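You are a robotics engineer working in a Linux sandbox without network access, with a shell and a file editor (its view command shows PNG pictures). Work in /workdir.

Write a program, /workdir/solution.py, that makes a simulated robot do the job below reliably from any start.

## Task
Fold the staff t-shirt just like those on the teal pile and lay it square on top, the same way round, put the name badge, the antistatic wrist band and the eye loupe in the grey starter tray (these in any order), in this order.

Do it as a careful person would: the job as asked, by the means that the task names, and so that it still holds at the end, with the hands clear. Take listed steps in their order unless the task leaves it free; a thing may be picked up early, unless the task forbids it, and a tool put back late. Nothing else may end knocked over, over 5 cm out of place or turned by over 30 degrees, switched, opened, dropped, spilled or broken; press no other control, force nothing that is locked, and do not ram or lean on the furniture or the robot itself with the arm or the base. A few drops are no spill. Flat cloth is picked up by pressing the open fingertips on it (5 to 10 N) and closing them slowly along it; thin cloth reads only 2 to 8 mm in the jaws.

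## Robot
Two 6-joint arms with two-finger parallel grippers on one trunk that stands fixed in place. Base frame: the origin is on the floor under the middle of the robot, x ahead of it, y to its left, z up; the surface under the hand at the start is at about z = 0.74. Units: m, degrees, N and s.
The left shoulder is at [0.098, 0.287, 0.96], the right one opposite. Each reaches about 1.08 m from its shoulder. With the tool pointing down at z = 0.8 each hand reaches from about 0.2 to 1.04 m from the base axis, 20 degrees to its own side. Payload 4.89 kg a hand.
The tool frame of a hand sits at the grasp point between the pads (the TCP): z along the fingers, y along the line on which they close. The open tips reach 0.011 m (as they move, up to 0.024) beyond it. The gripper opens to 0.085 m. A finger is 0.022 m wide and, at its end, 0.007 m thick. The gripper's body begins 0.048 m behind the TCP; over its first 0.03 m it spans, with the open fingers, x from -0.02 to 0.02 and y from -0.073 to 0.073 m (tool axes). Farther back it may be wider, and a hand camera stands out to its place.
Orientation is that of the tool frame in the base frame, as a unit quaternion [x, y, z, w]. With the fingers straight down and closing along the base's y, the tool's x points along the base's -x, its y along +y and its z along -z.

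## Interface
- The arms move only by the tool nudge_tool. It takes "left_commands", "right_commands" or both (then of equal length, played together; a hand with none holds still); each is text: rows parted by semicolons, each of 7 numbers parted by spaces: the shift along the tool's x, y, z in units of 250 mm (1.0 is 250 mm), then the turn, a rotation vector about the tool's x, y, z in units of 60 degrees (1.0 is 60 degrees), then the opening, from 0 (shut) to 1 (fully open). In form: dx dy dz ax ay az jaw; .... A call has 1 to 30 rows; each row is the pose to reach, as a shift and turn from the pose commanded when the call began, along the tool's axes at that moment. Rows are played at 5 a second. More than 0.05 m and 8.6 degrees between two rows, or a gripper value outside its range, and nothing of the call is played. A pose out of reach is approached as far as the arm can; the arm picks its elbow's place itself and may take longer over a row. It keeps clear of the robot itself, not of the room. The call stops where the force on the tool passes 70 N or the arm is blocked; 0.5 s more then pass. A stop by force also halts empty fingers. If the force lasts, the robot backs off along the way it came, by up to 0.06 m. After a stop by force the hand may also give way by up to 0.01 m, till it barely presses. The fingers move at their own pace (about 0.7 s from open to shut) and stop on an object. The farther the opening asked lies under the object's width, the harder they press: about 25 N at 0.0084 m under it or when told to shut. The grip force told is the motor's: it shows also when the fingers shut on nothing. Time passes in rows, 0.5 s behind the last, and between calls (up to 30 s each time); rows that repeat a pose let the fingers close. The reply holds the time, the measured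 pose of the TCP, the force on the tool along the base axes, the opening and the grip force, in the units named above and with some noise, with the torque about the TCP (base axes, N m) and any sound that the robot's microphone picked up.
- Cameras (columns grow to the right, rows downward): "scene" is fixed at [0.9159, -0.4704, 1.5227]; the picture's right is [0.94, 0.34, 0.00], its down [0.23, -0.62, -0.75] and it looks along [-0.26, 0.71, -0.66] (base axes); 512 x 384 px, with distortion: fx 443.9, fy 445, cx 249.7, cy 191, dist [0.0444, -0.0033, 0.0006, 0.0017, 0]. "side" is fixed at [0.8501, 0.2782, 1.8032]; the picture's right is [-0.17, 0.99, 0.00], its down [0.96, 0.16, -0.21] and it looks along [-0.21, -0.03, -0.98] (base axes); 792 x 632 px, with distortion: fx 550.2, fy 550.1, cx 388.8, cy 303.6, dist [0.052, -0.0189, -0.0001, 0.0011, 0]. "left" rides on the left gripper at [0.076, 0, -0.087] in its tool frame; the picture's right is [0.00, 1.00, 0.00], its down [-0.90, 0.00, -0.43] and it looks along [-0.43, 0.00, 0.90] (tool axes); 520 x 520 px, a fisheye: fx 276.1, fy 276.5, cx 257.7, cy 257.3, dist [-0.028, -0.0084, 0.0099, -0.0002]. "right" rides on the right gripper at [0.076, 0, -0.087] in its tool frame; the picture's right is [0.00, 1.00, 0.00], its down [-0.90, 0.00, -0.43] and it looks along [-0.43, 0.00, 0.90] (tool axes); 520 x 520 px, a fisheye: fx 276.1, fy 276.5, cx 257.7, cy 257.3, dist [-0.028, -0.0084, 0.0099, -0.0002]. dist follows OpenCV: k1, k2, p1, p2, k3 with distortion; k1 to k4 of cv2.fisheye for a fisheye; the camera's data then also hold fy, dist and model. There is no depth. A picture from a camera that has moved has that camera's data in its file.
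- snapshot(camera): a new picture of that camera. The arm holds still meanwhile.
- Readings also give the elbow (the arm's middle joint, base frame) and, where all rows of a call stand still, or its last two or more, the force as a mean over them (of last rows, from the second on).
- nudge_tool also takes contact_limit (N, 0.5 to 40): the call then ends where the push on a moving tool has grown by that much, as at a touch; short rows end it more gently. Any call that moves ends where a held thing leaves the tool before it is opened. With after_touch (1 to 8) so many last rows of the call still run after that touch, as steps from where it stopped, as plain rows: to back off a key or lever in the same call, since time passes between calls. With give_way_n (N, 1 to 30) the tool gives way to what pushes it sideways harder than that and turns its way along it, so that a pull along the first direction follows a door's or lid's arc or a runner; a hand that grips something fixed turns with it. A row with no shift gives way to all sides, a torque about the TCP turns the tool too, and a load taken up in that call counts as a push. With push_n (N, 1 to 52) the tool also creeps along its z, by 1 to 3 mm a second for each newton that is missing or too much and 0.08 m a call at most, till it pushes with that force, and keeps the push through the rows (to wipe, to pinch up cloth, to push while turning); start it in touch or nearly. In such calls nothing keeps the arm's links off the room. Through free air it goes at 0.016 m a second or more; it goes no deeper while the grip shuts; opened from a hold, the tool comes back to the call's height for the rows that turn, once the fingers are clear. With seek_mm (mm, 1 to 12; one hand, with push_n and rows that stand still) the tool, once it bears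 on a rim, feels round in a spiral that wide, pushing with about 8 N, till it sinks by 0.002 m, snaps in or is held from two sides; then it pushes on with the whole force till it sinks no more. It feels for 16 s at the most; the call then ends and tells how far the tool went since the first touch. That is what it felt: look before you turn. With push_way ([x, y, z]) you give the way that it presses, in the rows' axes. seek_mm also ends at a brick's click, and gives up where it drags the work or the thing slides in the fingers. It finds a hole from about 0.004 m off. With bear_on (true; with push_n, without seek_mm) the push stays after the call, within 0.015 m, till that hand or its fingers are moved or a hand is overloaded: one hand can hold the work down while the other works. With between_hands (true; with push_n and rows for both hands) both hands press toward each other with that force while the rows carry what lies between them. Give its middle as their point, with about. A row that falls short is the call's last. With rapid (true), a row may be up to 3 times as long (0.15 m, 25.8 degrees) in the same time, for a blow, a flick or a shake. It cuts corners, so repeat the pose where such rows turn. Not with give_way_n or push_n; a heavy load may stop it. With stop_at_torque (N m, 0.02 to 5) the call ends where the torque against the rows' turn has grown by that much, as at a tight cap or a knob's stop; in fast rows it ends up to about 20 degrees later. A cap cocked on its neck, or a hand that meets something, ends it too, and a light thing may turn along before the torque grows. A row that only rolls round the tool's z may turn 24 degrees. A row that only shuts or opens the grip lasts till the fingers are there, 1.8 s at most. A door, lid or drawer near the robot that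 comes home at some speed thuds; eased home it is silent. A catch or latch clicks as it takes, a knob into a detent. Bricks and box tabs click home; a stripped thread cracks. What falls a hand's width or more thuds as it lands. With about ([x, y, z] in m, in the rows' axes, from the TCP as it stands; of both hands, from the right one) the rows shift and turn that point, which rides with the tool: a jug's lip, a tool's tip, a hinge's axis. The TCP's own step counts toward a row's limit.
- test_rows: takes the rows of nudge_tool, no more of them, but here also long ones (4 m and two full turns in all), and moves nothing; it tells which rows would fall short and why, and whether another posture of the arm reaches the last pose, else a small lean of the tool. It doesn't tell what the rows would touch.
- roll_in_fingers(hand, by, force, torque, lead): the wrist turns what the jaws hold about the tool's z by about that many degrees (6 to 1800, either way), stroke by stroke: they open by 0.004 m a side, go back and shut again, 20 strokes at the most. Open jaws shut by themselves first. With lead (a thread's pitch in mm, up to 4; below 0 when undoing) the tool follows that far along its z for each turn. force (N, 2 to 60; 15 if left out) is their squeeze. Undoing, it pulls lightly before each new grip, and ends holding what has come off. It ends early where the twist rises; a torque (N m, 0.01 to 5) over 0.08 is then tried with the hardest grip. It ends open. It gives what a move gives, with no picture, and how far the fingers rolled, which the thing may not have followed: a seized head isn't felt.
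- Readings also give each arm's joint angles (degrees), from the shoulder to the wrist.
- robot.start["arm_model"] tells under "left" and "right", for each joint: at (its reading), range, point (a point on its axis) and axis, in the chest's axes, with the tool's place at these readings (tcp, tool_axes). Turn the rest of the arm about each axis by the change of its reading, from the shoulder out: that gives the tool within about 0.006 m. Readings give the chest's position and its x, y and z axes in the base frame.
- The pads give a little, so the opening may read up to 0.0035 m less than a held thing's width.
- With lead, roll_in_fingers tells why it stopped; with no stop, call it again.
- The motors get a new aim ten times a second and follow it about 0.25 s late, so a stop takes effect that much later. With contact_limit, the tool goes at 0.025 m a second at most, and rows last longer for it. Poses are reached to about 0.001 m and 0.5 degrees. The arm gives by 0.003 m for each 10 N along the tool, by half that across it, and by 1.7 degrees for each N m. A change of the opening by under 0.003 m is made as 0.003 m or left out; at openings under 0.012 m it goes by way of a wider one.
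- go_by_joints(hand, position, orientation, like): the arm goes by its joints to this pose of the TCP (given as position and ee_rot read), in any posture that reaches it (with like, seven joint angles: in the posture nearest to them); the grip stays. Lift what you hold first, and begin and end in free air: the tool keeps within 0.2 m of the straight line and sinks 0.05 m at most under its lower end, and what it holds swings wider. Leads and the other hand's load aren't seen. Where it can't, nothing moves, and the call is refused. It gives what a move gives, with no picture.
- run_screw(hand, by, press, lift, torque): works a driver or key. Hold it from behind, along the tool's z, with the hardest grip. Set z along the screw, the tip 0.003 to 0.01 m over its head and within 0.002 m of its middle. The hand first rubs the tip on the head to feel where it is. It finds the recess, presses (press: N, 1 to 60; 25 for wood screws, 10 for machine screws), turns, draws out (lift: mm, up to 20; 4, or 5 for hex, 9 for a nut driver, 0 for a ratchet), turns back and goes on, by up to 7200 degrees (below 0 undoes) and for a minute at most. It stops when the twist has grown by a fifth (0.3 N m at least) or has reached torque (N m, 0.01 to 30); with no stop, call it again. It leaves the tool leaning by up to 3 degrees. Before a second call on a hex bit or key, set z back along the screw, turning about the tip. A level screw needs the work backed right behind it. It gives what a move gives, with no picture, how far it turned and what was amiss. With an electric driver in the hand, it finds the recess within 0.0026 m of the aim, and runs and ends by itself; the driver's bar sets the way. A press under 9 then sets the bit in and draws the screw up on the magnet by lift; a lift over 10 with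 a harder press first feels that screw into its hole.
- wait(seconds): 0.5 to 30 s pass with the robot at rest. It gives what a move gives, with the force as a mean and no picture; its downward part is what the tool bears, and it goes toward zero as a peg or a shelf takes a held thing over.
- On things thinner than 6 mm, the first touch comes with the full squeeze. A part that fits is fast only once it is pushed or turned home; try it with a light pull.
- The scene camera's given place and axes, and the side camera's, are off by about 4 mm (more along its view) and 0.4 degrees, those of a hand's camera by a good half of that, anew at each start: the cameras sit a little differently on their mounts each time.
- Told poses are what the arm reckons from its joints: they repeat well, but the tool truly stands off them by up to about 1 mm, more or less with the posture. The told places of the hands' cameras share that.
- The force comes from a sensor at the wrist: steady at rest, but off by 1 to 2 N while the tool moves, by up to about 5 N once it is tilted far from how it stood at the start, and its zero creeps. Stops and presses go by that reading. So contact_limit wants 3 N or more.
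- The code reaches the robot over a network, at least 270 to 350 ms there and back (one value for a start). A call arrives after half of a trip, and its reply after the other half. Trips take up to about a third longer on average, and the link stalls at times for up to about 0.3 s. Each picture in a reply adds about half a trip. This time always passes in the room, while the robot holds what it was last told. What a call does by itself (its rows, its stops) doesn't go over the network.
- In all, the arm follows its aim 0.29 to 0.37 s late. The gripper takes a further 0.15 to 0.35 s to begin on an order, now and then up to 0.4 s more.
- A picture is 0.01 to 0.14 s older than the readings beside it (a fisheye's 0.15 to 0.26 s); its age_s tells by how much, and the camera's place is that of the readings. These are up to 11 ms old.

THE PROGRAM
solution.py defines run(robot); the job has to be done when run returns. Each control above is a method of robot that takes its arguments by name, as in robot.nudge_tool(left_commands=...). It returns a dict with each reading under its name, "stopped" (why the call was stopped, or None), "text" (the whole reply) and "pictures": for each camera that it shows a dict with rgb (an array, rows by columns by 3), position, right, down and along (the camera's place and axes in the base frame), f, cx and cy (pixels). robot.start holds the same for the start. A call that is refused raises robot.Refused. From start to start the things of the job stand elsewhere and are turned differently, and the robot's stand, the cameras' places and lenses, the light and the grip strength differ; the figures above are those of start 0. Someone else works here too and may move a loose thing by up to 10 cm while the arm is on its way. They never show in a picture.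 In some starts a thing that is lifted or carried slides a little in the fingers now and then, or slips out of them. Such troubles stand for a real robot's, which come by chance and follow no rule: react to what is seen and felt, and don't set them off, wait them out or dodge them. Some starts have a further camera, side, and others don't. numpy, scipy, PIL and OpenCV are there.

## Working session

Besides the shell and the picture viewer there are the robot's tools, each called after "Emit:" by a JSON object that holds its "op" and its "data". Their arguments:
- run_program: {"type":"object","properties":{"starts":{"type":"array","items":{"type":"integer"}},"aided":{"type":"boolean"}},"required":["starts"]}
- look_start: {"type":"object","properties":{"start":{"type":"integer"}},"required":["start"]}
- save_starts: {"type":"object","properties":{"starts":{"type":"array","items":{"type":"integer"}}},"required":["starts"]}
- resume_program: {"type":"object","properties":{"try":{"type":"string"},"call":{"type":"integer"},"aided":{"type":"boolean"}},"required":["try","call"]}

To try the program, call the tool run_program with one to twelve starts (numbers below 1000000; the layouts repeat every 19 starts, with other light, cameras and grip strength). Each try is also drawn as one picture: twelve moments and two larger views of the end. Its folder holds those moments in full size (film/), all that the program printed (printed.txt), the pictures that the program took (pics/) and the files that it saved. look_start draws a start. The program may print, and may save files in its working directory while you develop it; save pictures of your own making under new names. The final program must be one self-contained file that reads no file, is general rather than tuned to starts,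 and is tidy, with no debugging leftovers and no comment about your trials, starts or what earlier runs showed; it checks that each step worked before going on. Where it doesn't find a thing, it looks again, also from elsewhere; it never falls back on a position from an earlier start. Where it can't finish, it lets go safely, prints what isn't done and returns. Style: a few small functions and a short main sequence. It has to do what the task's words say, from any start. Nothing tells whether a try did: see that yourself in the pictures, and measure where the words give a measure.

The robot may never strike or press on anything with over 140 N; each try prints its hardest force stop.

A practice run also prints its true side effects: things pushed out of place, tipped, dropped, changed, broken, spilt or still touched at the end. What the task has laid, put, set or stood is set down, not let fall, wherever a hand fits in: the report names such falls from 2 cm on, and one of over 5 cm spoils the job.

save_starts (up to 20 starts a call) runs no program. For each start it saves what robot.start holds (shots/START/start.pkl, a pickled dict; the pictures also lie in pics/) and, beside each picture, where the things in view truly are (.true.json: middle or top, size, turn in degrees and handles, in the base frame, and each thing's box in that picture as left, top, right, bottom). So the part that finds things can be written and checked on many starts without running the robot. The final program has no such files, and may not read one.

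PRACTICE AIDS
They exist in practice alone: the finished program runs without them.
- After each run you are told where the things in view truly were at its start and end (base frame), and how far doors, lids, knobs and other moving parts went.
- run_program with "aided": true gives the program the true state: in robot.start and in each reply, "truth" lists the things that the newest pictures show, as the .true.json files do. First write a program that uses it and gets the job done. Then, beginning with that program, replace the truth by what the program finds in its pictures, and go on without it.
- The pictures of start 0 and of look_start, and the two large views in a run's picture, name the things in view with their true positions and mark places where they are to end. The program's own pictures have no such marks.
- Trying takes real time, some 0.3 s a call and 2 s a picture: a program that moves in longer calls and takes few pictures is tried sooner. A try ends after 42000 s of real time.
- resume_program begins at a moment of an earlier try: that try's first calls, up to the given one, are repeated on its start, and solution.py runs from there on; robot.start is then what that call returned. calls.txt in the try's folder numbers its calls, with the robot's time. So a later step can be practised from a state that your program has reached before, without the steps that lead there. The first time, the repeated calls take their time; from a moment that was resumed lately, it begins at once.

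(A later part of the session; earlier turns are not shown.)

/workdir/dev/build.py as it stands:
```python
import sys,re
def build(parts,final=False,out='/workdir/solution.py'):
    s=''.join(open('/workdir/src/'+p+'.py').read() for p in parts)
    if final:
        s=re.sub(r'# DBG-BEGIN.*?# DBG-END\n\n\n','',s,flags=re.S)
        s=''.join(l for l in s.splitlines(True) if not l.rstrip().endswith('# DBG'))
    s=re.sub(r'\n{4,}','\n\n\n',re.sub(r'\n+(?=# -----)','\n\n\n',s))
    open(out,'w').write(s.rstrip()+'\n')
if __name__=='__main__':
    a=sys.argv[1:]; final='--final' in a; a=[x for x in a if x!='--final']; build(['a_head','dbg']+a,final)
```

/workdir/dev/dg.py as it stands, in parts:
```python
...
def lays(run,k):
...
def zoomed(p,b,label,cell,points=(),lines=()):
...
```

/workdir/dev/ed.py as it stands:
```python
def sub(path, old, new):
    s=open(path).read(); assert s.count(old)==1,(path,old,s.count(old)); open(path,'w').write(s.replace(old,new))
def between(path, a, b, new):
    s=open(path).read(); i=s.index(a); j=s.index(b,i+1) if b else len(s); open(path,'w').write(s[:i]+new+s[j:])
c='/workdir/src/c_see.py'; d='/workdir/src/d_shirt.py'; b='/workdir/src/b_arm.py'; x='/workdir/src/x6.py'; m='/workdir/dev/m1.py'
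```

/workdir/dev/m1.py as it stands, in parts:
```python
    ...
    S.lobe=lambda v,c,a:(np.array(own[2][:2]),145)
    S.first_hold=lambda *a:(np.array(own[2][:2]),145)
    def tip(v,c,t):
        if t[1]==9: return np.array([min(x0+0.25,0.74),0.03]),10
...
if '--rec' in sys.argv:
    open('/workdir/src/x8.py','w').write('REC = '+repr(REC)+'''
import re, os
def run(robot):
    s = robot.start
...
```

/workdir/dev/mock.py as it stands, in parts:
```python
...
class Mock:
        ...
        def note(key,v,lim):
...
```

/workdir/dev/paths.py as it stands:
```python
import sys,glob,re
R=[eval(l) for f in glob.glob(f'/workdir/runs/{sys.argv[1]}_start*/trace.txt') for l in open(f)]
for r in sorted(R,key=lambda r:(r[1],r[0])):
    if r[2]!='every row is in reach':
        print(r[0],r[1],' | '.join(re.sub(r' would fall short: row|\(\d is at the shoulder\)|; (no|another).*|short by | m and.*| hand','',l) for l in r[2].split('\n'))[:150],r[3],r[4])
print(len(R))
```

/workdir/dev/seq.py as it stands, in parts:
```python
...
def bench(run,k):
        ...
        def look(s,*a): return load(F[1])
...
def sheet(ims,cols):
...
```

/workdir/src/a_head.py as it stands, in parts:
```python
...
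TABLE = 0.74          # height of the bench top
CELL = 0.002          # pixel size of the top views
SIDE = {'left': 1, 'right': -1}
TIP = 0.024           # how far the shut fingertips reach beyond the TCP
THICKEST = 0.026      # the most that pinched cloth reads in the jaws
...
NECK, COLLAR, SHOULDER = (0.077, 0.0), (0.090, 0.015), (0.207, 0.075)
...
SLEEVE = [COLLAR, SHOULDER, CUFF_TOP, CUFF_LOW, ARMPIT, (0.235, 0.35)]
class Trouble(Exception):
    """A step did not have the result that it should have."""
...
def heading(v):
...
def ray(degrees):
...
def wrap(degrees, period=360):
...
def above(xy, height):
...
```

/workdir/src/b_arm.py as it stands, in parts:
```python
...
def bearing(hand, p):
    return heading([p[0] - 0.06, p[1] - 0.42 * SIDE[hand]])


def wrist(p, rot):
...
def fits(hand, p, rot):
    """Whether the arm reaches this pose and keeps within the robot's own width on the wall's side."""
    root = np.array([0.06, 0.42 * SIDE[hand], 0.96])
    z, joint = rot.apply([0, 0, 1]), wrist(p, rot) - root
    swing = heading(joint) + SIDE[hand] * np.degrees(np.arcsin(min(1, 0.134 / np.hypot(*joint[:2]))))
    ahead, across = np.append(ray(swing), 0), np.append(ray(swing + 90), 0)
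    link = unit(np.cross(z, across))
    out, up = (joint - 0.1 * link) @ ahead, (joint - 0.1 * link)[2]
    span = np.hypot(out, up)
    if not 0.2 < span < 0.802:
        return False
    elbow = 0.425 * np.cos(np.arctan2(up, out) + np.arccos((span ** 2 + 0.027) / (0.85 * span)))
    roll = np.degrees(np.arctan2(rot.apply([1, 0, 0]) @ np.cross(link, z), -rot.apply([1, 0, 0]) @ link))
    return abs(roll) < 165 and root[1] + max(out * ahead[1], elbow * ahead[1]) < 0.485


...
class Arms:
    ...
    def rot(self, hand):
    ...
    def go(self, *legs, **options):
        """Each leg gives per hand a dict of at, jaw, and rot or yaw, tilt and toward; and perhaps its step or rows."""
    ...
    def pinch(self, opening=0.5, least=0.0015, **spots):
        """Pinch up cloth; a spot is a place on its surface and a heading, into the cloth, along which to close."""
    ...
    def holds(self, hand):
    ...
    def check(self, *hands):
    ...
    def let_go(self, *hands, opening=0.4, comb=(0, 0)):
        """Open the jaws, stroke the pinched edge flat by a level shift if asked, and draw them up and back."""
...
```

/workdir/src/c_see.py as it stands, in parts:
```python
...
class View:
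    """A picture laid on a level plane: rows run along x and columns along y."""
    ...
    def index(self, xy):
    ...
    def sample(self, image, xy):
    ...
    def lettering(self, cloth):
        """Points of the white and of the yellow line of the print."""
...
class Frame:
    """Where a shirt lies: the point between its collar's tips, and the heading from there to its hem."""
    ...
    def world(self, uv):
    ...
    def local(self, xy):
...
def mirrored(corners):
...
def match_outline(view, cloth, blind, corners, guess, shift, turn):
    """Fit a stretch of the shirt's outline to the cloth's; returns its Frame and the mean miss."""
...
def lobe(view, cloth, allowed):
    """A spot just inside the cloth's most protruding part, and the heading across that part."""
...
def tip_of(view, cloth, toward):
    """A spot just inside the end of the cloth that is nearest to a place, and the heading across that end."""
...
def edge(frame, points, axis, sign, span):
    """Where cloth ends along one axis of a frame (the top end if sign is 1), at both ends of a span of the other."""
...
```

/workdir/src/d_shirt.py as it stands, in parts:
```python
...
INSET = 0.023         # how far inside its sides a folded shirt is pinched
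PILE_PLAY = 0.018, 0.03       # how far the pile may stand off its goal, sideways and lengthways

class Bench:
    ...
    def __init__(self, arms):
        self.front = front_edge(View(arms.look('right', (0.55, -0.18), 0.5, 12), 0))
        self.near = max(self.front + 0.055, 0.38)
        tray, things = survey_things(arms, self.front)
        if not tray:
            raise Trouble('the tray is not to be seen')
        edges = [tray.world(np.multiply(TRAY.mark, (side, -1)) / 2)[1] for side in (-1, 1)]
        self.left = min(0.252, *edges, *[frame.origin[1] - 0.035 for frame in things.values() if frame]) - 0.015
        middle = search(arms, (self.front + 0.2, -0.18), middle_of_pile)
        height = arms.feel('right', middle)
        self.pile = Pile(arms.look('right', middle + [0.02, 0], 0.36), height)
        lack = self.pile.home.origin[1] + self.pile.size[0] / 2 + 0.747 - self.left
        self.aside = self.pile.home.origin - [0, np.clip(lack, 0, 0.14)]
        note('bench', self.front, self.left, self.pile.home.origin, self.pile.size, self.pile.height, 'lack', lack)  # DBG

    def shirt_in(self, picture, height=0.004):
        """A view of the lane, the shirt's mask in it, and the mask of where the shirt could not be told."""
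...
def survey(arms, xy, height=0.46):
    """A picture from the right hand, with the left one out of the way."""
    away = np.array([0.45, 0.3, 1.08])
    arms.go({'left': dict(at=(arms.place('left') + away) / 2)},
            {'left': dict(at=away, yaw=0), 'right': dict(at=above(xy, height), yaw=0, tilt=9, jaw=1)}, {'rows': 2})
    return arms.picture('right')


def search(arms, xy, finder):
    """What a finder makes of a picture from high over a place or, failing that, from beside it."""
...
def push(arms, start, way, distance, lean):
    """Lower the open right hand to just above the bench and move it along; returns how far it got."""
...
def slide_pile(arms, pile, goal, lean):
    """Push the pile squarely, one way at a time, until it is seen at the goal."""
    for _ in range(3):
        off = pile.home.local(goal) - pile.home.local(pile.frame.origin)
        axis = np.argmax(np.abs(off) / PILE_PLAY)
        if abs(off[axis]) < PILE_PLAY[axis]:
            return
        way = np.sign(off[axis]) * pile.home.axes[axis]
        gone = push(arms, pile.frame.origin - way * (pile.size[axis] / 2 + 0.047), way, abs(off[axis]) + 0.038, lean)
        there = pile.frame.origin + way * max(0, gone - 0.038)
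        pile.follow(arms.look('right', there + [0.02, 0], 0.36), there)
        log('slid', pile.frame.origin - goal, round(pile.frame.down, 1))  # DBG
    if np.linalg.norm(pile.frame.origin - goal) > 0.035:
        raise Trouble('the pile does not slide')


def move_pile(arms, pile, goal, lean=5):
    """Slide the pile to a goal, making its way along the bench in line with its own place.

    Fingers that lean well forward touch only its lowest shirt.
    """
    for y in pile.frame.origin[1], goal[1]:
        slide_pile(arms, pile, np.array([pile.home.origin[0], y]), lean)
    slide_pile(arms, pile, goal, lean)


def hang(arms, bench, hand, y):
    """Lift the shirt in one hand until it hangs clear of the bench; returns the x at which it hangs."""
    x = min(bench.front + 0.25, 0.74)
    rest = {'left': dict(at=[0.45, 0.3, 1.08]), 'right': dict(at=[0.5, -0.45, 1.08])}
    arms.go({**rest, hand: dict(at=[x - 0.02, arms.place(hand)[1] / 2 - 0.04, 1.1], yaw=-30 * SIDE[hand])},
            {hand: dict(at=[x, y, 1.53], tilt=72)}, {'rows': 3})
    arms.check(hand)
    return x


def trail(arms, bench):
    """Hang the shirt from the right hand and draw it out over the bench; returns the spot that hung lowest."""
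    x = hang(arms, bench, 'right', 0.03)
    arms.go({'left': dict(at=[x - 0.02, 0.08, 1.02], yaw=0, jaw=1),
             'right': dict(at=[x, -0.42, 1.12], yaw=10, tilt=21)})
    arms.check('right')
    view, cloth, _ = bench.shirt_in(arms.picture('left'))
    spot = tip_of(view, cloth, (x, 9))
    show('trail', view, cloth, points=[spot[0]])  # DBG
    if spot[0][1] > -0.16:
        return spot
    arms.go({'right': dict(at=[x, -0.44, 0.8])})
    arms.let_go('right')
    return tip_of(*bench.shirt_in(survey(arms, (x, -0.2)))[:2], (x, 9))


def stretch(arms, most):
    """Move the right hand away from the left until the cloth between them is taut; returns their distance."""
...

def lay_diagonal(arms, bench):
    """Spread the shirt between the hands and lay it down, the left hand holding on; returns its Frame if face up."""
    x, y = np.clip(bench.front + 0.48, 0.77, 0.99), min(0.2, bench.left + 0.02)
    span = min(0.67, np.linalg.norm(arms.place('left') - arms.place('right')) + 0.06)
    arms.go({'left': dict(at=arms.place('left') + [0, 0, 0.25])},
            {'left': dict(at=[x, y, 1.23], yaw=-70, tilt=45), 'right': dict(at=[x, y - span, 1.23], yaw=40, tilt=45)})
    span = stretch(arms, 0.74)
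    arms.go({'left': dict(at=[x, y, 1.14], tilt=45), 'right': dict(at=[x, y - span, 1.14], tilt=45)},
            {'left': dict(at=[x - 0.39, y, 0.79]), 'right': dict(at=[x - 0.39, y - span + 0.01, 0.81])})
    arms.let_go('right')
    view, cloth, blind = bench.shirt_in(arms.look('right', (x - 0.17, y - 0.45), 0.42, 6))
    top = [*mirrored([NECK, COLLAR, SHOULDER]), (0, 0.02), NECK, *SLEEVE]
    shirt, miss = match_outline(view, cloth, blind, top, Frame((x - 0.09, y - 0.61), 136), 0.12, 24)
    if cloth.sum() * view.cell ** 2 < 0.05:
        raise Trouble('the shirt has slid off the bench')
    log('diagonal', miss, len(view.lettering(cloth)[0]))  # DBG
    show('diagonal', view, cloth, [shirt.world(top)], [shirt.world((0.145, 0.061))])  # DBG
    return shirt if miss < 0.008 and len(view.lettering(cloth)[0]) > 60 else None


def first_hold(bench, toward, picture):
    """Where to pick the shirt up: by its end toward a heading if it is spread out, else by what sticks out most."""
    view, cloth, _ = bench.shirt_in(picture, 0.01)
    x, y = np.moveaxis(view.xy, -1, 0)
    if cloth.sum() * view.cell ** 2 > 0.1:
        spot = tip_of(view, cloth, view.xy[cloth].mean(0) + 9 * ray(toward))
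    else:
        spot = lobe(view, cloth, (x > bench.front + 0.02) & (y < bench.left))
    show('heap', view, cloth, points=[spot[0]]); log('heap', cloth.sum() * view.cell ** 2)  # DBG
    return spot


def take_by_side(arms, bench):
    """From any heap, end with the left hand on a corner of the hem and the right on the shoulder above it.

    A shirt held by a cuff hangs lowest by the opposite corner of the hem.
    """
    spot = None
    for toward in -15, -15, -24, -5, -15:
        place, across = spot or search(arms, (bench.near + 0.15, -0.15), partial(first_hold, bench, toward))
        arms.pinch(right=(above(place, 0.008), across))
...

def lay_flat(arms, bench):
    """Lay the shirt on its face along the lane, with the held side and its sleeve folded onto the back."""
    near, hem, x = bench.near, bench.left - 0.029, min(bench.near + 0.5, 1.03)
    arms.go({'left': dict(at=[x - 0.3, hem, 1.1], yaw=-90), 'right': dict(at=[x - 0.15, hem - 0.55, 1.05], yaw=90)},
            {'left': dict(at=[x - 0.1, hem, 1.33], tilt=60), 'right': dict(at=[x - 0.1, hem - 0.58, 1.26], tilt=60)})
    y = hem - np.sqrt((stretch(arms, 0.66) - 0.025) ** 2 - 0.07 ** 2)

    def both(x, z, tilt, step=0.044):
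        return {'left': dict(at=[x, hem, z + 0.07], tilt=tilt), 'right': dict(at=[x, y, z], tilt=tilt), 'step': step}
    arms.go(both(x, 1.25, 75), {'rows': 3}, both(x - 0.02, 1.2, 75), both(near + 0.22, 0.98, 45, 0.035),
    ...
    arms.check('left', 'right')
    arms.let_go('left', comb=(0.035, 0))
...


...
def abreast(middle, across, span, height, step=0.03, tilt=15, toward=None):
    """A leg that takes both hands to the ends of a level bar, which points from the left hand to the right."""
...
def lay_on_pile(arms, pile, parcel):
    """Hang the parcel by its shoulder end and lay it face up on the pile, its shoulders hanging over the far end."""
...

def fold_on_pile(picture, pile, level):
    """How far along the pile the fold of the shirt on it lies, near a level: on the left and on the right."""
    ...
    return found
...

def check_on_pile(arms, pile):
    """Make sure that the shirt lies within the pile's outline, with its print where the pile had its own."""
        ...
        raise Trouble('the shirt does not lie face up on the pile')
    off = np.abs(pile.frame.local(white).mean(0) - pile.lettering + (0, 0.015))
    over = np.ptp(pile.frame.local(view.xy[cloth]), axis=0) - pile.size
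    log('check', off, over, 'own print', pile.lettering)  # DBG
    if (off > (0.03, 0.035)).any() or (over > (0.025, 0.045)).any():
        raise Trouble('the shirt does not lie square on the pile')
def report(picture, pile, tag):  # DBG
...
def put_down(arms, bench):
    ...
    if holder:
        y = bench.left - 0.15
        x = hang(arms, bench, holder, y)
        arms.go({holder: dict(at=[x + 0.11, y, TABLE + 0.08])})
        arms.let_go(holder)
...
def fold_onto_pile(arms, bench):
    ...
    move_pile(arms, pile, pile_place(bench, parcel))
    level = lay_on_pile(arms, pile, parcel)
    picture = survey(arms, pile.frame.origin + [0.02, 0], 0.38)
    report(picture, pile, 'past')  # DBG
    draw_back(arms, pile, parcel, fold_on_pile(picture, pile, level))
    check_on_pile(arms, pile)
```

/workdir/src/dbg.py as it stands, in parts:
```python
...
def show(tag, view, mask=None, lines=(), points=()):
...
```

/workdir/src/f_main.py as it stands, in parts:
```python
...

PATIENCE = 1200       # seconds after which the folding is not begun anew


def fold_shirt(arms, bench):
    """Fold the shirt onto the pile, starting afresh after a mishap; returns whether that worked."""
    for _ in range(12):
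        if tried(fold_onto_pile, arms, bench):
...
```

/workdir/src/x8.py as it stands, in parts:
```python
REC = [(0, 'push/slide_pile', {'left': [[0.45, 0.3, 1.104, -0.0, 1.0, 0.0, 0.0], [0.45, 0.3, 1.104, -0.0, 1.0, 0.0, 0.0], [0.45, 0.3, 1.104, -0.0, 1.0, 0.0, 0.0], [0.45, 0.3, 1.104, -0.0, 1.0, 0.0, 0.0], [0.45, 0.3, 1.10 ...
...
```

View /tmp/m.jpg

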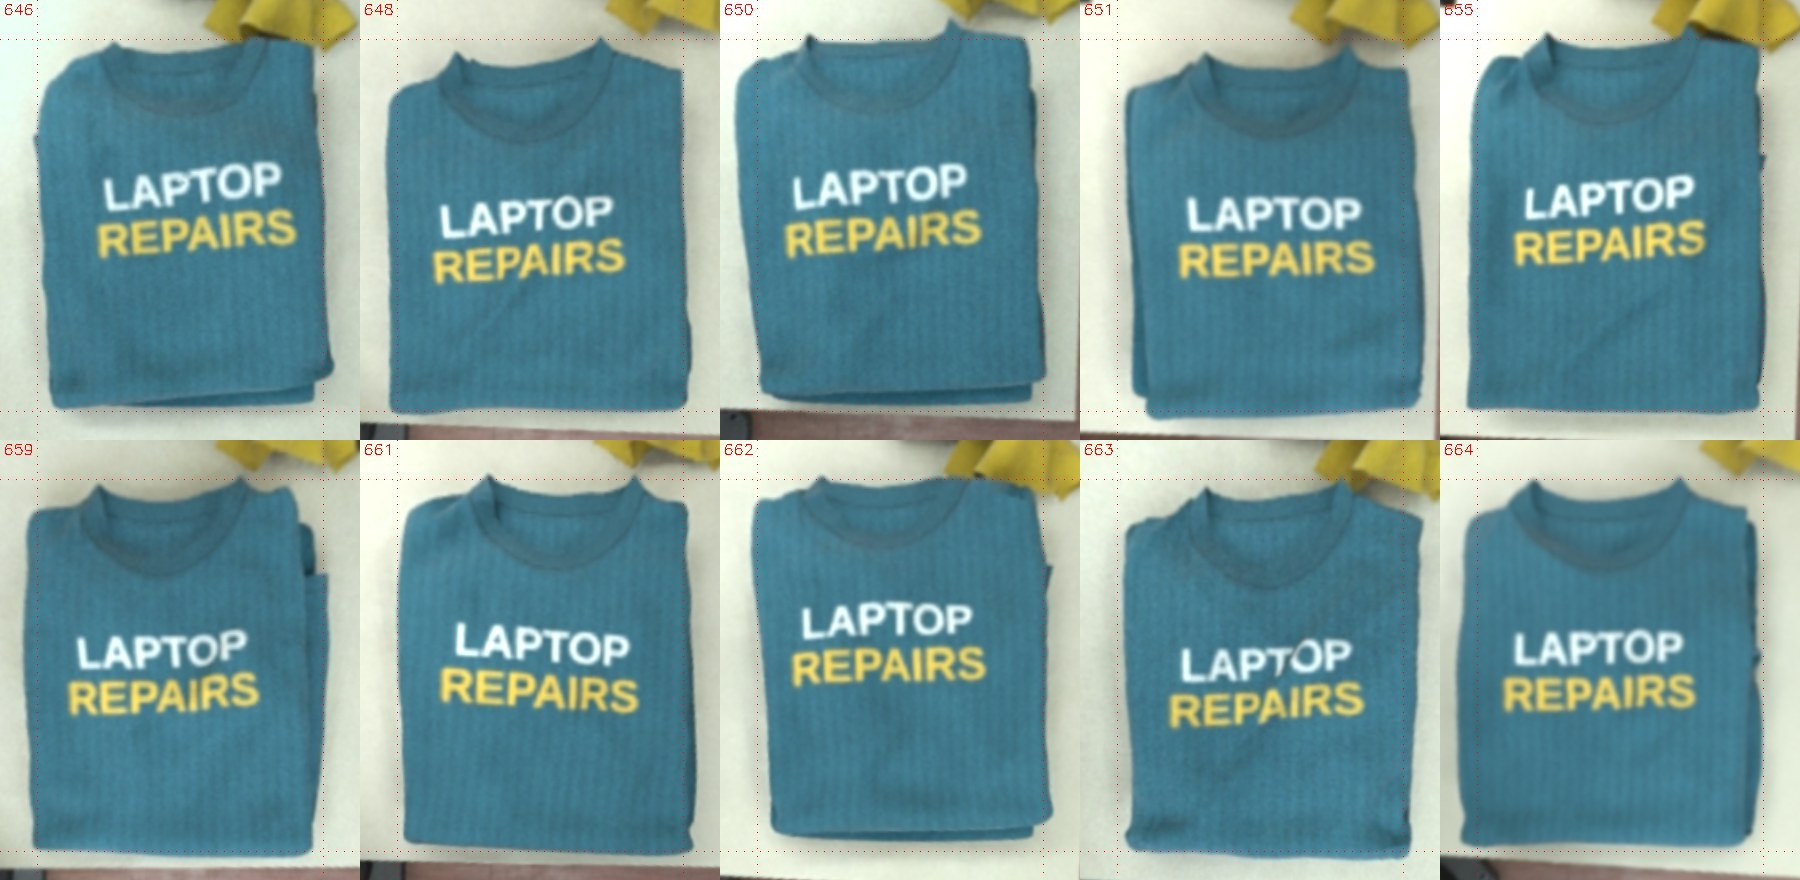

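```bash
cd /workdir; mkdir -p dev/src_051; cp src/{a_head,dbg,b_arm,c_see,d_shirt,e_things,f_main}.py dev/src_051/; cat > /tmp/e1.py <<'EOF'
from ed import *
a='/workdir/src/a_head.py'; f='/workdir/src/f_main.py'
sub(a,"TIP = 0.024 ","ROOT = {hand: np.array([0.06, 0.42 * side, 0.96]) for hand, side in SIDE.items()}    # where each arm swings from\nTIP = 0.024 ")
sub(b,"    return heading([p[0] - 0.06, p[1] - 0.42 * SIDE[hand]])","    return heading(p - ROOT[hand])")
sub(b,"    root = np.array([0.06, 0.42 * SIDE[hand], 0.96])\n    z, joint = rot.apply([0, 0, 1]), wrist(p, rot) - root","    z, joint = rot.apply([0, 0, 1]), wrist(p, rot) - ROOT[hand]")
sub(b,"and root[1] + max(","and ROOT[hand][1] + max(")
# pile
sub(d,"""        gone = push(arms, pile.frame.origin - way * (pile.size[axis] / 2 + 0.047), way, abs(off[axis]) + 0.038, lean)
        there = pile.frame.origin + way * max(0, gone - 0.038)
""","""        run_up = 0.027 if way[0] > 0.5 else 0.038
        gone = push(arms, pile.frame.origin - way * (pile.size[axis] / 2 + 0.047), way, abs(off[axis]) + run_up, lean)
        there = pile.frame.origin + way * max(0, gone - run_up)
""")
sub(d,"""    for y in pile.frame.origin[1], goal[1]:
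        slide_pile(arms, pile, np.array([pile.home.origin[0], y]), lean)
""","""    for u, _ in pile.home.local([pile.frame.origin, goal]):
        slide_pile(arms, pile, pile.home.world((u, 0)), lean)
""")
sub(d,"        self.aside = self.pile.home.origin - [0, np.clip(lack, 0, 0.14)]\n",
"        self.aside = self.pile.home.origin - [0, np.clip(lack, 0, 0.14)]\n        self.missed = []    # places at which the shirt, as it lies now, could not be picked up\n")
# hang
sub(d,"{hand: dict(at=[x, y, 1.53], tilt=72)}","{hand: dict(at=[x, y, 1.58], tilt=72)}")
sub(d,"x = hang(arms, bench, 'right', 0.03)","x = hang(arms, bench, 'right', 0.06)")
sub(d,"if spot[0][1] > -0.16:","if spot[0][1] > -0.15:")
between(d,"def lay_diagonal","def lay_flat",'''def lay_diagonal(arms, bench):
    """Spread the shirt between the hands and lay it down, the left hand holding on; returns a picture of it."""
    x, y = np.clip(bench.front + 0.48, 0.77, 0.99), min(0.2, bench.left + 0.02)
    span = min(0.67, np.linalg.norm(arms.place('left') - arms.place('right')) + 0.06)
    arms.go({'left': dict(at=arms.place('left') + [0, 0, 0.25])},
            {'left': dict(at=[x, y, 1.23], yaw=-70, tilt=45), 'right': dict(at=[x, y - span, 1.23], yaw=40, tilt=45)})
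    span = stretch(arms, 0.74)
    arms.go({'left': dict(at=[x, y, 1.14], tilt=45), 'right': dict(at=[x, y - span, 1.14], tilt=45)},
            {'left': dict(at=[x - 0.39, y, 0.79]), 'right': dict(at=[x - 0.39, y - span + 0.01, 0.81])})
    arms.let_go('right')
    log('span', span)  # DBG
    return arms.look('right', (x - 0.17, y - 0.45), 0.42, 6)


def first_hold(bench, aim, picture):
    """Where to pick the shirt up: nearest to an aim if it is spread out, else by what sticks out most."""
    view, cloth, _ = bench.shirt_in(picture, 0.01)
    spread = cloth.sum() * view.cell ** 2 > 0.1
    (x, y), far = np.moveaxis(view.xy, -1, 0), np.linalg.norm(view.xy - ROOT['right'][:2], axis=-1)
    reach = max(1.0 if spread else 0.91, far[cloth].min(initial=9) + 0.05)
    allowed = (x > bench.front + 0.02) & (y < bench.left) & (far < reach)
    for place in bench.missed[-3:]:
        allowed &= np.linalg.norm(view.xy - place, axis=-1) > 0.05
    spot = tip_of(view, cloth & allowed, aim) if spread else lobe(view, cloth, allowed)  # DBG
    show('heap', view, cloth, points=[spot[0]]); log('heap', cloth.sum() * view.cell ** 2)  # DBG
    return tip_of(view, cloth & allowed, aim) if spread else lobe(view, cloth, allowed)


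def take_ends(arms, bench, aim):
    """Take the shirt in the right hand by a part from which it hangs long, and in the left by what hangs lowest."""
    place, across = search(arms, (bench.near + 0.15, -0.15), partial(first_hold, bench, aim))
    for _ in range(4):
        bench.missed.append(place)
        arms.pinch(right=(above(place, 0.008), across))
        place, across = trail(arms, bench)
        bench.missed.clear()
        log('trail', place[1])  # DBG
        if arms.holds('right'):
            arms.yaw['left'] = -60
            arms.pinch(left=(above(place, 0.004), across))
            return
    raise Trouble('the shirt does not hang out')


def recognise(view, cloth, blind, held):
    """The Frame of a shirt laid out from a held corner, collar to the right or left; None if its outline is unclear."""
    top = [*mirrored([NECK, COLLAR, SHOULDER]), (0, 0.02), NECK, *SLEEVE]
    guesses = (top, Frame(held + (0.26, -0.61), 134)), (mirrored(top), Frame(held + (0.26, -0.12), -134))
    shirt, miss = min((match_outline(view, cloth, blind, *guess, 0.12, 24) for guess in guesses), key=lambda m: m[1])
    log('diagonal', round(miss * 1000, 1), round(shirt.down), 'print', len(view.lettering(cloth)[0]), 'left', shirt.local(held))  # DBG
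    show('diagonal', view, cloth, [shirt.world(top if shirt.down > 0 else mirrored(top))])  # DBG
    return shirt if miss < 0.008 else None


def take_by_side(arms, bench):
    """From any heap, end with the left hand on a corner of the hem and the right on the shoulder above it.

    A shirt held by a sleeve hangs lowest by the opposite corner of the hem. So it is laid out and taken anew, at the
    best guess for the other side's sleeve, until it lies face up with its collar to the right.
    """
    aim, by_end = 99 * ray(-35), False
    while arms.state['time_s'] < PATIENCE:
        take_ends(arms, bench, aim)
        view, cloth, blind = bench.shirt_in(lay_diagonal(arms, bench))
        if cloth.sum() * view.cell ** 2 < 0.05:
            raise Trouble('the shirt has slid off the bench')
        held, peak = arms.place('left')[:2], max(view.xy[cloth].tolist())
        shirt, face_up = recognise(view, cloth, blind, held), len(view.lettering(cloth)[0]) > 60
        if shirt and face_up and shirt.down > 0:
            arms.yaw['right'] = 90
            arms.pinch(right=(above(shirt.world((0.145, 0.061)), 0.004), shirt.down + 90))
            return
        by_end = not shirt and not by_end
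        if shirt:
            aim = shirt.world((-0.27 if face_up else 0.27, 0.08))
        else:    # the peak is mostly a corner of the hem, and the sleeves lie on the far side of it
            aim = 99 * ray(90 if by_end else 40 if peak[1] < held[1] - 0.37 else -40)
        log('next', 'sleeve' if shirt else round(heading(aim)), 't', round(arms.state['time_s']))  # DBG
        arms.go({'left': dict(at=above(held, 0.015))})
        arms.let_go('left')
    raise Trouble('the shirt does not open out')


''')
sub(d,"PILE_PLAY = 0.018, 0.03 ","PATIENCE = 1200       # seconds after which the shirt is not taken up anew\nPILE_PLAY = 0.018, 0.03 ")
sub(f,"PATIENCE = 1200       # seconds after which the folding is not begun anew\n\n\n","")
sub(f,"range(12)","range(20)")
between(d,"def fold_on_pile","def check_on_pile",'''def fold_on_pile(view, pile, level):
    """How far along the pile the fold of the shirt on it lies, near a level: on the left and on the right."""
    vs, found = np.arange(level - 0.08, level + 0.08, CELL), {}
    for hand, side in SIDE.items():
        band = pile.frame.world(np.stack(np.meshgrid(side * np.arange(0.07, 0.12, CELL), vs), -1))
        shade = np.median(view.sample(np.log(view.rgb[..., 2]), band), axis=1)
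        step = np.convolve(shade, [-1, -1, -1, 0, 1, 1, 1], 'valid') / 3
        note('fold', hand, vs[3 + step.argmax()], step.max(), 'expected', level)  # DBG
        found[hand] = vs[3 + step.argmax()] if step.max() > 0.1 else level
    return found


def draw_back(arms, pile, parcel, level):
    """Draw the shirt on the pile back by its fold, which pulls its shoulders out flat, until it lies square."""
    frame, span, across = pile.frame, parcel.widths[1] - 2 * INSET, wrap(pile.frame.down + 90)
    view = View(survey(arms, frame.origin + [0.02, 0], 0.38), pile.height + 0.015)
    report(view.picture, pile, 'past')  # DBG
    levels, points = fold_on_pile(view, pile, level), view.xy[view.cloth()]
    lying, middle = (np.mean([edge(frame, points, 0, sign, vs) for sign in (-1, 1)]).clip(-0.025, 0.025)
                     for vs in ((-0.15, -0.08), (0.04, 0.15)))    # the shirt's middle line, and the bare pile's
    log('middles', lying, middle, 'levels', *levels.values())  # DBG
    arms.yaw.update(left=across, right=across)
    spots = {hand: frame.world((lying + SIDE[hand] * span / 2, v - 0.02)) for hand, v in levels.items()}
    arms.pinch(0.5, 0.003, **{hand: (above(spots[hand], pile.height + 0.018), frame.down - 180) for hand in SIDE})
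    start, goal = max(levels.values()) + 0.02, pile.size[1] / 2 - 0.019
    arms.go(abreast(frame.world((lying, start)), across, span, pile.height + 0.065, 0.02, 30),
            *[abreast(frame.world((middle - 0.001, v)), across - 2, span, pile.height + height, 0.02, 36, across - 55)
              for v, height in ((goal - 0.03, 0.06), (goal, 0.02))])
    arms.check('left', 'right')
    arms.let_go('left', 'right', opening=0.5, comb=0.02 * frame.axes[1])


''')
sub(d,"""    level = lay_on_pile(arms, pile, parcel)
    picture = survey(arms, pile.frame.origin + [0.02, 0], 0.38)
    report(picture, pile, 'past')  # DBG
    draw_back(arms, pile, parcel, fold_on_pile(picture, pile, level))
""","""    draw_back(arms, pile, parcel, lay_on_pile(arms, pile, parcel))
""")
sub(d,"pile.lettering + (0, 0.015))","pile.lettering + (0, 0.028))")
sub(d,"(over > (0.025, 0.045))","(over > (0.03, 0.045))")
sub(d,"""        y = bench.left - 0.15
        x = hang(arms, bench, holder, y)
        arms.go({holder: dict(at=[x + 0.11, y, TABLE + 0.08])})""","""        y = bench.left - 0.19
        x = hang(arms, bench, holder, y)
        arms.go({holder: dict(at=[x + 0.05, y, TABLE + 0.08])})""")
EOF
PYTHONPATH=dev python3 /tmp/e1.py && python3 dev/build.py b_arm c_see d_shirt e_things f_main && cd dev && python3 m1.py 0 15 12 8 18 13 2>&1 | tail -40; cat mock.py synth.py | head -120
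```

```text
== start 0 0.425
fold_onto_pile: the shirt does not open out
Not in place: t-shirt, name badge, wrist band, eye loupe.
time 1232 calls 465
== start 15 0.225
fold_onto_pile: the shirt does not open out
Not in place: t-shirt, name badge, wrist band, eye loupe.
time 1238 calls 465
== start 12 0.525
fold_onto_pile: the shirt does not open out
Not in place: t-shirt, name badge, wrist band, eye loupe.
time 1234 calls 465
== start 8 0.475
fold_onto_pile: the shirt does not open out
Not in place: t-shirt, name badge, wrist band, eye loupe.
time 1233 calls 465
== start 18 0.375
fold_onto_pile: the shirt does not open out
Not in place: t-shirt, name badge, wrist band, eye loupe.
time 1232 calls 465
== start 13 0.225
fold_onto_pile: the shirt does not open out
Not in place: t-shirt, name badge, wrist band, eye loupe.
time 1250 calls 465
"""Kinematic stand-in for the robot: checks reach and room clearance of a program's motions."""
import numpy as np, pickle, json, glob, sys
from scipy.spatial.transform import Rotation as Rot
from kin import fk, ik
X0=[.425,.425,.225,.425,.325,.475,.475,.475,.475,.425,.425,.325,.525,.225,.475,.225,.425,.425,.375]
def segdist(a,b,c,d):
    t=np.linspace(0,1,8)[:,None]; return np.linalg.norm((a+(b-a)*t)[:,None]-(c+(d-c)*t)[None],axis=-1).min()
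class Mock:
    class Refused(Exception): pass
    def __init__(s,k,quiet=False):
        s.start=pickle.load(open(f'/workdir/shots/{k}/start.pkl','rb')); s.x0=X0[k%19]; s.wall=0.57+(0.05 if k in(17,18) else 0)
        T={}
        for f in glob.glob(f'/workdir/shots/{k}/pics/*.true.json'):
            for t in json.load(open(f))['things']: T[t['name']]=t
        s.start['truth']=list(T.values())
        s.q={h:np.array(s.start[h+'_joint angles']) for h in('left','right')}; s.jaw={'left':1,'right':1}; s.t=0; s.n=0; s.quiet=quiet
    def reply(s):
        r=dict(s.start); r['pictures']={}; r['time_s']=s.t; r['text']=''
        for h in s.q:
            P,R,pts,_=fk(h,s.q[h]); r[h+'_position']=P.round(4).tolist(); r[h+'_ee_rot']=Rot.from_matrix(R).as_quat().tolist(); r[h+'_joint angles']=s.q[h].tolist(); r[h+'_grip_width']=max(0.004,0.085*s.jaw[h]); r[h+'_elbow']=pts[3].tolist()
        return r
    def chain(s,h):
        P,R,pts,_=fk(h,s.q[h]); return np.array([pts[3],pts[4],pts[5],pts[6],P-R[:,2]*0.06]),P+R@[0.076,0,-0.087],P
    def nudge_tool(s,left_commands=None,right_commands=None,**kw):
        s.n+=1
        rows={h:np.array([[float(v) for v in r.split()] for r in c.split(';')]) for h,c in(('left',left_commands),('right',right_commands)) if c}
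        base={h:fk(h,s.q[h])[:2] for h in rows}; n=len(next(iter(rows.values()))); assert n<=30 and all(len(v)==n for v in rows.values())
        k=3 if kw.get('rapid') else 1
        for h,v in rows.items():
            w=np.vstack([np.zeros(7),v]); assert np.linalg.norm(np.diff(w[:,:3],axis=0),axis=1).max()*0.25<=0.05*k+1e-6,'row too long'
            r=Rot.from_rotvec(w[:,3:6]*60,degrees=True); assert np.degrees((r[:-1].inv()*r[1:]).magnitude()).max()<=8.6*k,'turn too long'
        bad={}
        def note(key,v,lim):
            if v<lim: bad[key]=min(bad.get(key,9),round(float(v),3))
        for i in range(n):
            for h,v in rows.items():
                P,R=base[h]; p=P+R@(v[i,:3]*0.25); r=Rot.from_matrix(R)*Rot.from_rotvec(v[i,3:6]*60,degrees=True)
                q,e,_=ik(h,p,r,s.q[h],it=25); note(h+' jump',-np.abs(q-s.q[h]).max(),-25*k); s.q[h]=q; s.jaw[h]=v[i,6]; note(h+' reach',-e,-0.003)
                c,cam,P=s.chain(h)
                note(h+' wall',s.wall-c[:,1].max()-0.06,0.01)
                note(h+' table',min([c[j,2]-0.74-0.05 for j in range(4) if c[j,0]>s.x0-0.05]+[cam[2]-0.76 if cam[0]>s.x0-0.02 else 1]),0.005)
                note(h+' shelf',min(np.hypot(max(s.x0+0.5-x,0),max(1.46-z,z-1.54,0))-0.06 for x,y,z in np.vstack([c,P])),0.02)
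                note(h+' trunk',min(np.hypot(max(x-0.16,0),max(z-0.96,0.85-z,0))-0.05 for x,y,z in np.vstack([c[1:],P])),0.01)
                note(h+' wrist sing',abs(np.sin(np.radians(q[5]))),0.17)
            a,b=s.chain('left')[0],s.chain('right')[0]
            note('arms',min(segdist(a[u],a[u+1],b[w],b[w+1]) for u in range(4) for w in range(4))-0.12,0.02)
        s.t+=n*0.2+0.9
        if bad and not s.quiet: print('  !! call',s.n,bad,{h:fk(h,s.q[h])[0].round(2).tolist() for h in rows})
        s.bad=bad
        return s.reply()
    def wait(s,seconds): s.t+=seconds; return s.reply()
    def snapshot(s,camera): s.n+=1; s.t+=0.4; return {'pictures':{camera:s.start['pictures'].get(camera)},'stopped':None}
if __name__=='__main__':
    import os; sys.path.insert(0,'/workdir'); import solution; os.makedirs('/tmp/mock',exist_ok=True); os.chdir('/tmp/mock')
    solution.QUIET=True
    for k in sys.argv[1:]:
        m=Mock(int(k)); print('== start',k,'x0',m.x0); solution.run(m); print('time',round(m.t),'calls',m.n)
"""Crash test of the seeing steps with hand pictures rendered from saved top views."""
import sys,glob,cv2,numpy as np; sys.path.insert(0,'/workdir'); sys.path.insert(0,'/workdir/dev'); import solution as S
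from mock import Mock,fk
class M(Mock):
    def use(s,f,h):
        im=cv2.imread(glob.glob('/workdir/runs/'+f)[0])[::-1,::-1].copy()
        marks=sum((im==c).all(-1) for c in ((0,255,255),(0,0,255),(255,0,255))).astype(np.uint8)
        s.tex=cv2.inpaint(im,marks,2,cv2.INPAINT_NS)[...,::-1].copy(); s.h=h
    def snapshot(s,camera):
        p=dict(s.start['pictures'][camera]); P,R=fk(camera,s.q[camera])[:2]
        p.update(position=P+R@[.076,0,-.087],right=R@[0,1,0],down=R@S.unit([-.9,0,-.43]),along=R@S.unit([-.43,0,.9]))
        u,v=np.meshgrid(np.arange(520.),np.arange(520.)); x,y=(u-p['cx'])/p['f'],(v-p['cy'])/p['fy']; r=np.hypot(x,y)+1e-9; t=r
        for _ in range(6): t=r/np.polyval([*p['dist'][::-1],1],t*t)
        D=(np.sin(t)*x/r)[...,None]*p['right']+(np.sin(t)*y/r)[...,None]*p['down']+np.cos(t)[...,None]*p['along']
        Q=p['position']+D*((0.74+s.h-p['position'][2])/np.minimum(D[...,2],-1e-3))[...,None]
        p['rgb']=cv2.remap(s.tex,((Q[...,1]+1)/.002).astype('f'),((Q[...,0]-.1)/.002).astype('f'),cv2.INTER_LINEAR)
        return {'pictures':{camera:p}}
if __name__=='__main__':
    for k in (627,633,639,645,631,644):
        m=M(k%19); a=S.Arms(m); b=S.Bench.__new__(S.Bench); b.front=m.x0; b.near=max(m.x0+.055,.38); b.left=.2
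        m.use('049_start630/v*home.png',0.053); b.pile=p=S.Pile(a.look('right',np.array([.66,-.63]),.36),.058); p.height=0.043
        l=[l for l in open(f'/workdir/runs/049_start{k}/trace.txt') if 'PILE laid' in l][0].replace('[','').replace(']','').replace(',','').split()
        p.frame=S.Frame(np.array(l[3:5],float),float(l[5])); p.size=np.array(l[6:8],float); was=p.frame.origin
        m.use(f'049_start{k}/v*laid.png',0.053); print(k,p.lettering.round(3),S.tried(S.check_on_pile,a,p),(p.frame.origin-was).round(3))
        print(' clear',S.tried(S.clear_pile,a,b))
        p.frame=S.Frame((m.x0+.226,-.74),180)
        for t in 'heap','flat','strip','double':
            m.use(f'049_start{k}/v*{t}.png',0.01); print('  ',t,*[np.round(x,3) for x in S.first_hold(b,-15,S.survey(a,(b.near+.15,-.15),.52))],end='')
        print()
```

```bash
cd /workdir; cat > /tmp/e2.py <<'EOF'
from ed import *
sub(m,"    S.first_hold=lambda *a:(np.array(own[2][:2]),145)\n",'''    def hold(b,aim,p):
        if 'held' not in st: return np.array(own[2][:2]),145
        h=st['held']
        if np.linalg.norm(aim)<5: f=st['shirt']; s=np.sign(f.local(aim)[0]); return f.world((s*.24,.122)),f.down+s*36+90
        return {90:(h-(0,.04),0),40:(h+(.25,-.15),130),-40:(h+(.25,-.58),50)}[round(S.heading(aim))]
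    S.first_hold=hold
    script=list(os.environ.get('SCRIPT','T'))
    def recognise(v,c,bl,held):
        s=script.pop(0); st['held']=held; st['n']=int(s.isupper())
        st['shirt']=None if s=='x' else S.Frame(held+(.3,-.61),136) if s in'tT' else S.Frame(held+(.3,-.12),-136)
        return st['shirt']
    S.recognise=recognise
''')
EOF
PYTHONPATH=dev python3 /tmp/e2.py; cd dev; SCRIPT=tmMxxT python3 m1.py 0 15 12 8 18 13 2>&1 | tail -60
```

```text
== start 0 0.425
     1 [ 0.515 -0.213  0.756] 0.0 0 24
     -1 [ 0.72  -0.213  0.756] 0.0 -3 24
The job is done.
time 568 calls 205
== start 15 0.225
     1 [ 0.415 -0.217  0.756] 0.0 0 24
     -1 [ 0.62  -0.217  0.756] 0.0 -3 24
The job is done.
time 545 calls 195
== start 12 0.525
     1 [ 0.615 -0.104  0.756] 0.0 0 24
     -1 [ 0.821 -0.104  0.756] 0.0 -3 24
The job is done.
time 573 calls 207
== start 8 0.475
     1 [ 0.565 -0.209  0.756] 0.0 0 24
     -1 [ 0.771 -0.209  0.756] 0.0 -3 24
The job is done.
time 572 calls 206
== start 18 0.375
     1 [ 0.465 -0.103  0.756] 0.0 0 24
     -1 [ 0.671 -0.103  0.756] 0.0 -3 24
The job is done.
time 541 calls 195
== start 13 0.225
     1 [ 0.415 -0.114  0.756] 0.0 0 24
     -1 [ 0.62  -0.114  0.756] 0.0 -3 24
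The job is done.
time 544 calls 195
```

```bash
cd /workdir; cat > /tmp/e3.py <<'EOF'
from ed import *
sub(d,"""    away = np.array([0.45, 0.3, 1.08])
    arms.go({'left': dict(at=(arms.place('left') + away) / 2)},
            {'left': dict(at=away, yaw=0), 'right': dict(at=above(xy, height), yaw=0, tilt=9, jaw=1)}, {'rows': 2})
""","""    arms.go({'left': dict(at=(arms.place('left') + PARKED['left']) / 2)},
            {'left': dict(at=PARKED['left'], yaw=0), 'right': dict(at=above(xy, height), yaw=0, tilt=9, jaw=1)},
            {'rows': 2})
""")
sub(d,"""    rest = {'left': dict(at=[0.45, 0.3, 1.08]), 'right': dict(at=[0.5, -0.45, 1.08])}
""","""    rest = {other: dict(at=place) for other, place in PARKED.items()}
""")
sub(d,"PATIENCE = 1200 ","PARKED = {'left': (0.45, 0.335, 1.1), 'right': (0.5, -0.45, 1.08)}\nPATIENCE = 1200 ")
EOF
PYTHONPATH=dev python3 /tmp/e3.py; python3 dev/build.py b_arm c_see d_shirt e_things f_main; cat > dev/dg3.py <<'EOF'
import sys; sys.path.insert(0,'/workdir/dev')
from dg import *
S.QUIET=True; S.show=lambda *a,**k:None
run=sys.argv[1]; ims=[]
for k in map(int,sys.argv[2:]):
    b=bench(run,k); b.missed=[]; x,y=np.clip(b.front+.48,.77,.99),min(.2,b.left+.02); held=np.array([x-.39,y])
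    for i,p in lays(run,k):
        view,cloth,blind=b.shirt_in(p); shirt=S.recognise(view,cloth,blind,held); up=len(view.lettering(cloth)[0])>60; peak=max(view.xy[cloth].tolist())
        if shirt and up and shirt.down>0: print(k,i,'T',end='; '); continue
        aims=[shirt.world((-.27 if up else .27,.08))] if shirt else [99*S.ray(90),99*S.ray(40 if peak[1]<held[1]-.37 else -40)]
        ims.append(zoomed(p,b,f'{k}:{i}'+(' fit' if shirt else ''),0.003,points=[S.first_hold(b,a,p)[0] for a in aims]))
sheet(ims,6)
EOF
python3 dev/dg3.py 051 646 648 650 651 654 655 658 659 661 662 663 664; cd dev; SCRIPT=tmMxxT python3 m1.py 0 15 12 8 18 13 2>&1 | grep -v '0.0 '
```

```text
646 7 T; 646 25 T; 646 31 T; 648 7 T; 650 7 T; 651 7 T; 654 72 T; 655 7 T; 658 24 T; 659 7 T; 661 7 T; 662 14 T; 662 34 T; 663 7 T; 663 26 T; 664 7 T; == start 0 0.425
The job is done.
time 570 calls 205
== start 15 0.225
The job is done.
time 547 calls 195
== start 12 0.525
The job is done.
time 575 calls 207
== start 8 0.475
The job is done.
time 573 calls 206
== start 18 0.375
The job is done.
time 543 calls 195
== start 13 0.225
The job is done.
time 546 calls 195
```

View /tmp/m.jpg

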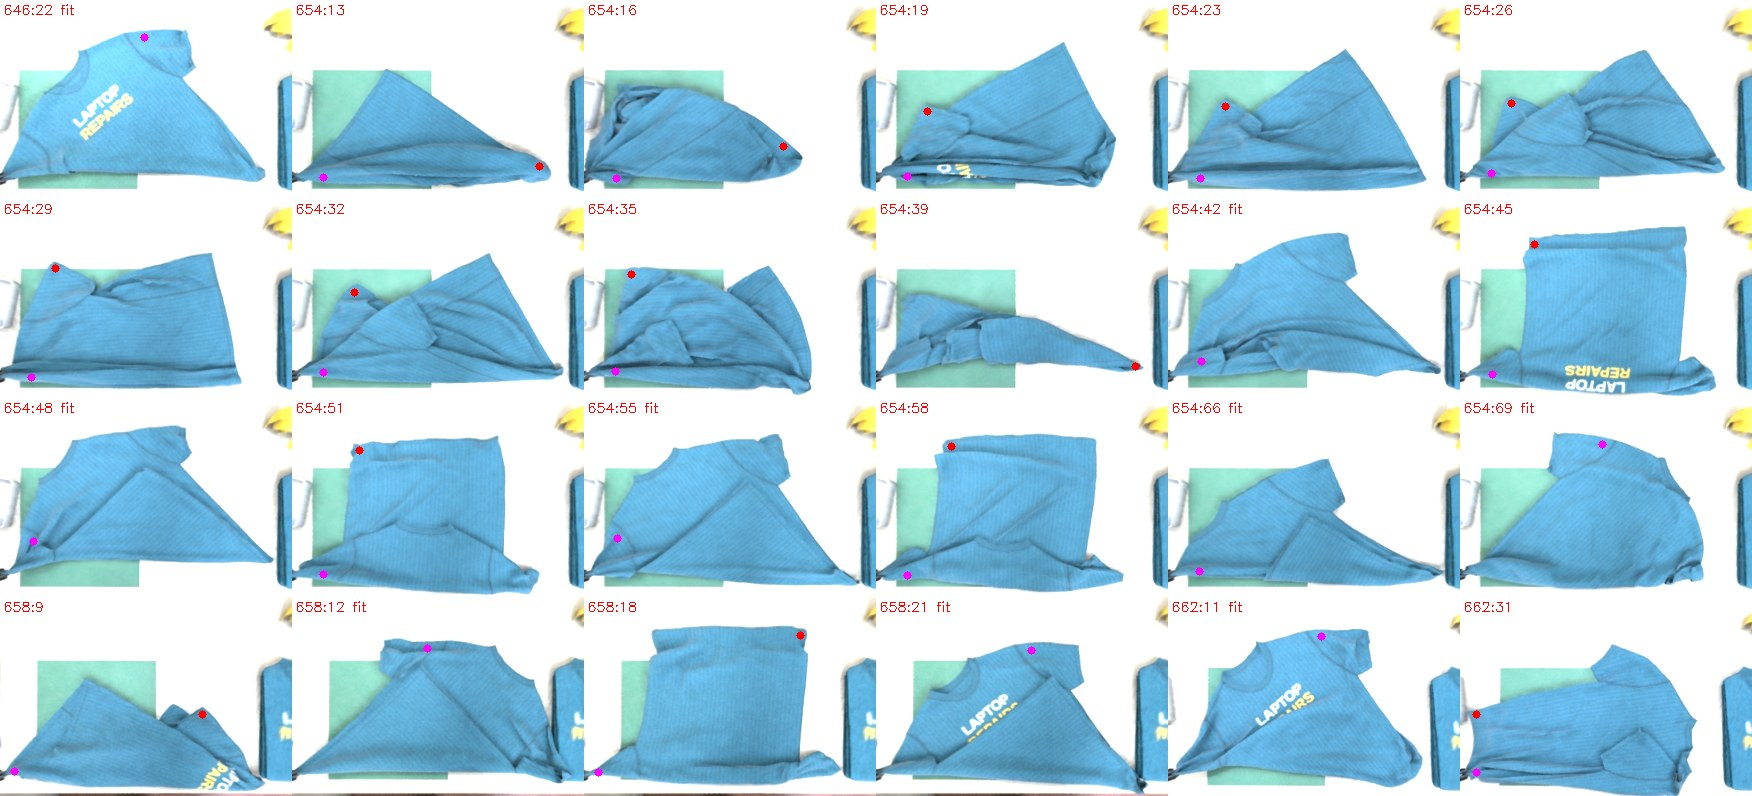

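```bash
cd /workdir/dev; SCRIPT=tmxxT ONLY=take_ends,trail,draw_back,put_down,survey python3 m1.py 15 12 8 13 --rec | tail -1; python3 pair.py 14 | tail; cd ..; python3 - <<'EOF'
import re
s=open('/workdir/src/x8.py').read(); i=s.index('\nimport re, os'); REC=eval(s[6:i]); seen=set(); out=[]
for k,w,o in REC:
    key=(k,w,tuple(round(v,2) for h in o for v in o[h][0][:3]+o[h][-1][:3]))
    if key not in seen: seen.add(key); out.append((k,w,o))
open('/workdir/src/x8.py','w').write('REC = '+repr(out)+s[i:]); print(len(out))
EOF
python3 dev/build.py x8
```

```text
188
0.073 (6, 7) 15 draw_back/fold_onto_pile [0.528, -0.343, 0.823] [0.532, -0.567, 0.823]
0.073 (6, 7) 15 pinch/draw_back [0.528, -0.343, 0.891] [0.532, -0.567, 0.891]
0.084 (6, 7) 15 survey/measure [0.403, -0.285, 0.873] [0.616, -0.314, 0.879]
0.087 (6, 7) 13 survey/measure [0.401, -0.182, 0.873] [0.616, -0.211, 0.879]
0.089 (6, 7) 12 draw_back/fold_onto_pile [0.72, -0.225, 0.823] [0.724, -0.453, 0.823]
0.089 (6, 7) 12 pinch/draw_back [0.72, -0.225, 0.891] [0.724, -0.453, 0.891]
0.09 (6, 7) 8 survey/measure [0.548, -0.28, 0.873] [0.766, -0.306, 0.879]
0.091 (6, 7) 13 survey/draw_back [0.605, -0.228, 0.91] [0.625, -0.452, 0.913]
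0.093 (6, 7) 15 survey/draw_back [0.609, -0.33, 0.91] [0.627, -0.556, 0.913]
0.095 (6, 7) 13 survey/measure [0.399, 0.085, 0.901] [0.62, 0.032, 0.882]
144
```

Emit:
{"op": "run_program", "data": {"starts": [0], "aided": true}}

```text
start 0: the program ran to its end; ended at 54 s after 144 calls; force stops 0; side effects: none; picture: runs/052_start0/film.png
truly, at the start (base frame, m): teal staff t-shirt middle [0.64, -0.113, 0.784], its own corners (two of the hem, then the upper outer ends) [[0.545, -0.114, 0.744], [0.652, -0.095, 0.742], [0.55, -0.235, 0.752], [0.575, -0.048, 0.741]], the middle of its top edge [0.748, -0.153, 0.744], 12% lying open; name badge middle [0.488, 0.315, 0.748], turned 110.0 degrees; grey starter tray inside top [0.738, 0.256, 0.744], turned -106.0 degrees; antistatic wrist band middle [0.578, 0.315, 0.749], turned -102.0 degrees; eye loupe middle [0.587, 0.391, 0.757], turned -166.0 degrees
truly, at the end (base frame, m): teal staff t-shirt middle [0.64, -0.113, 0.784], its own corners (two of the hem, then the upper outer ends) [[0.545, -0.114, 0.744], [0.652, -0.095, 0.742], [0.55, -0.235, 0.752], [0.575, -0.048, 0.741]], the middle of its top edge [0.748, -0.153, 0.744], 12% lying open; name badge middle [0.488, 0.315, 0.748], turned 110.0 degrees; grey starter tray inside top [0.738, 0.256, 0.744], turned -106.0 degrees; antistatic wrist band middle [0.578, 0.315, 0.749], turned -102.0 degrees; eye loupe middle [0.587, 0.391, 0.757], turned -166.0 degrees
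```

```bash
cd /workdir; python3 dev/build.py b_arm c_see d_shirt e_things f_main; python3 dev/paths.py 052 | cut -c1-330 | head -40
```

```text
8 tried/let_go left 1 (row 1: the arm would meet the other arm; 0.102 [0.68, -0.169, 0.864] [0.666, -0.205, 1.313]
15 tried/let_go left 1 (row 1: the arm would meet the other arm; 0.108 [0.53, -0.177, 0.864] [0.517, -0.206, 1.313]
144
```

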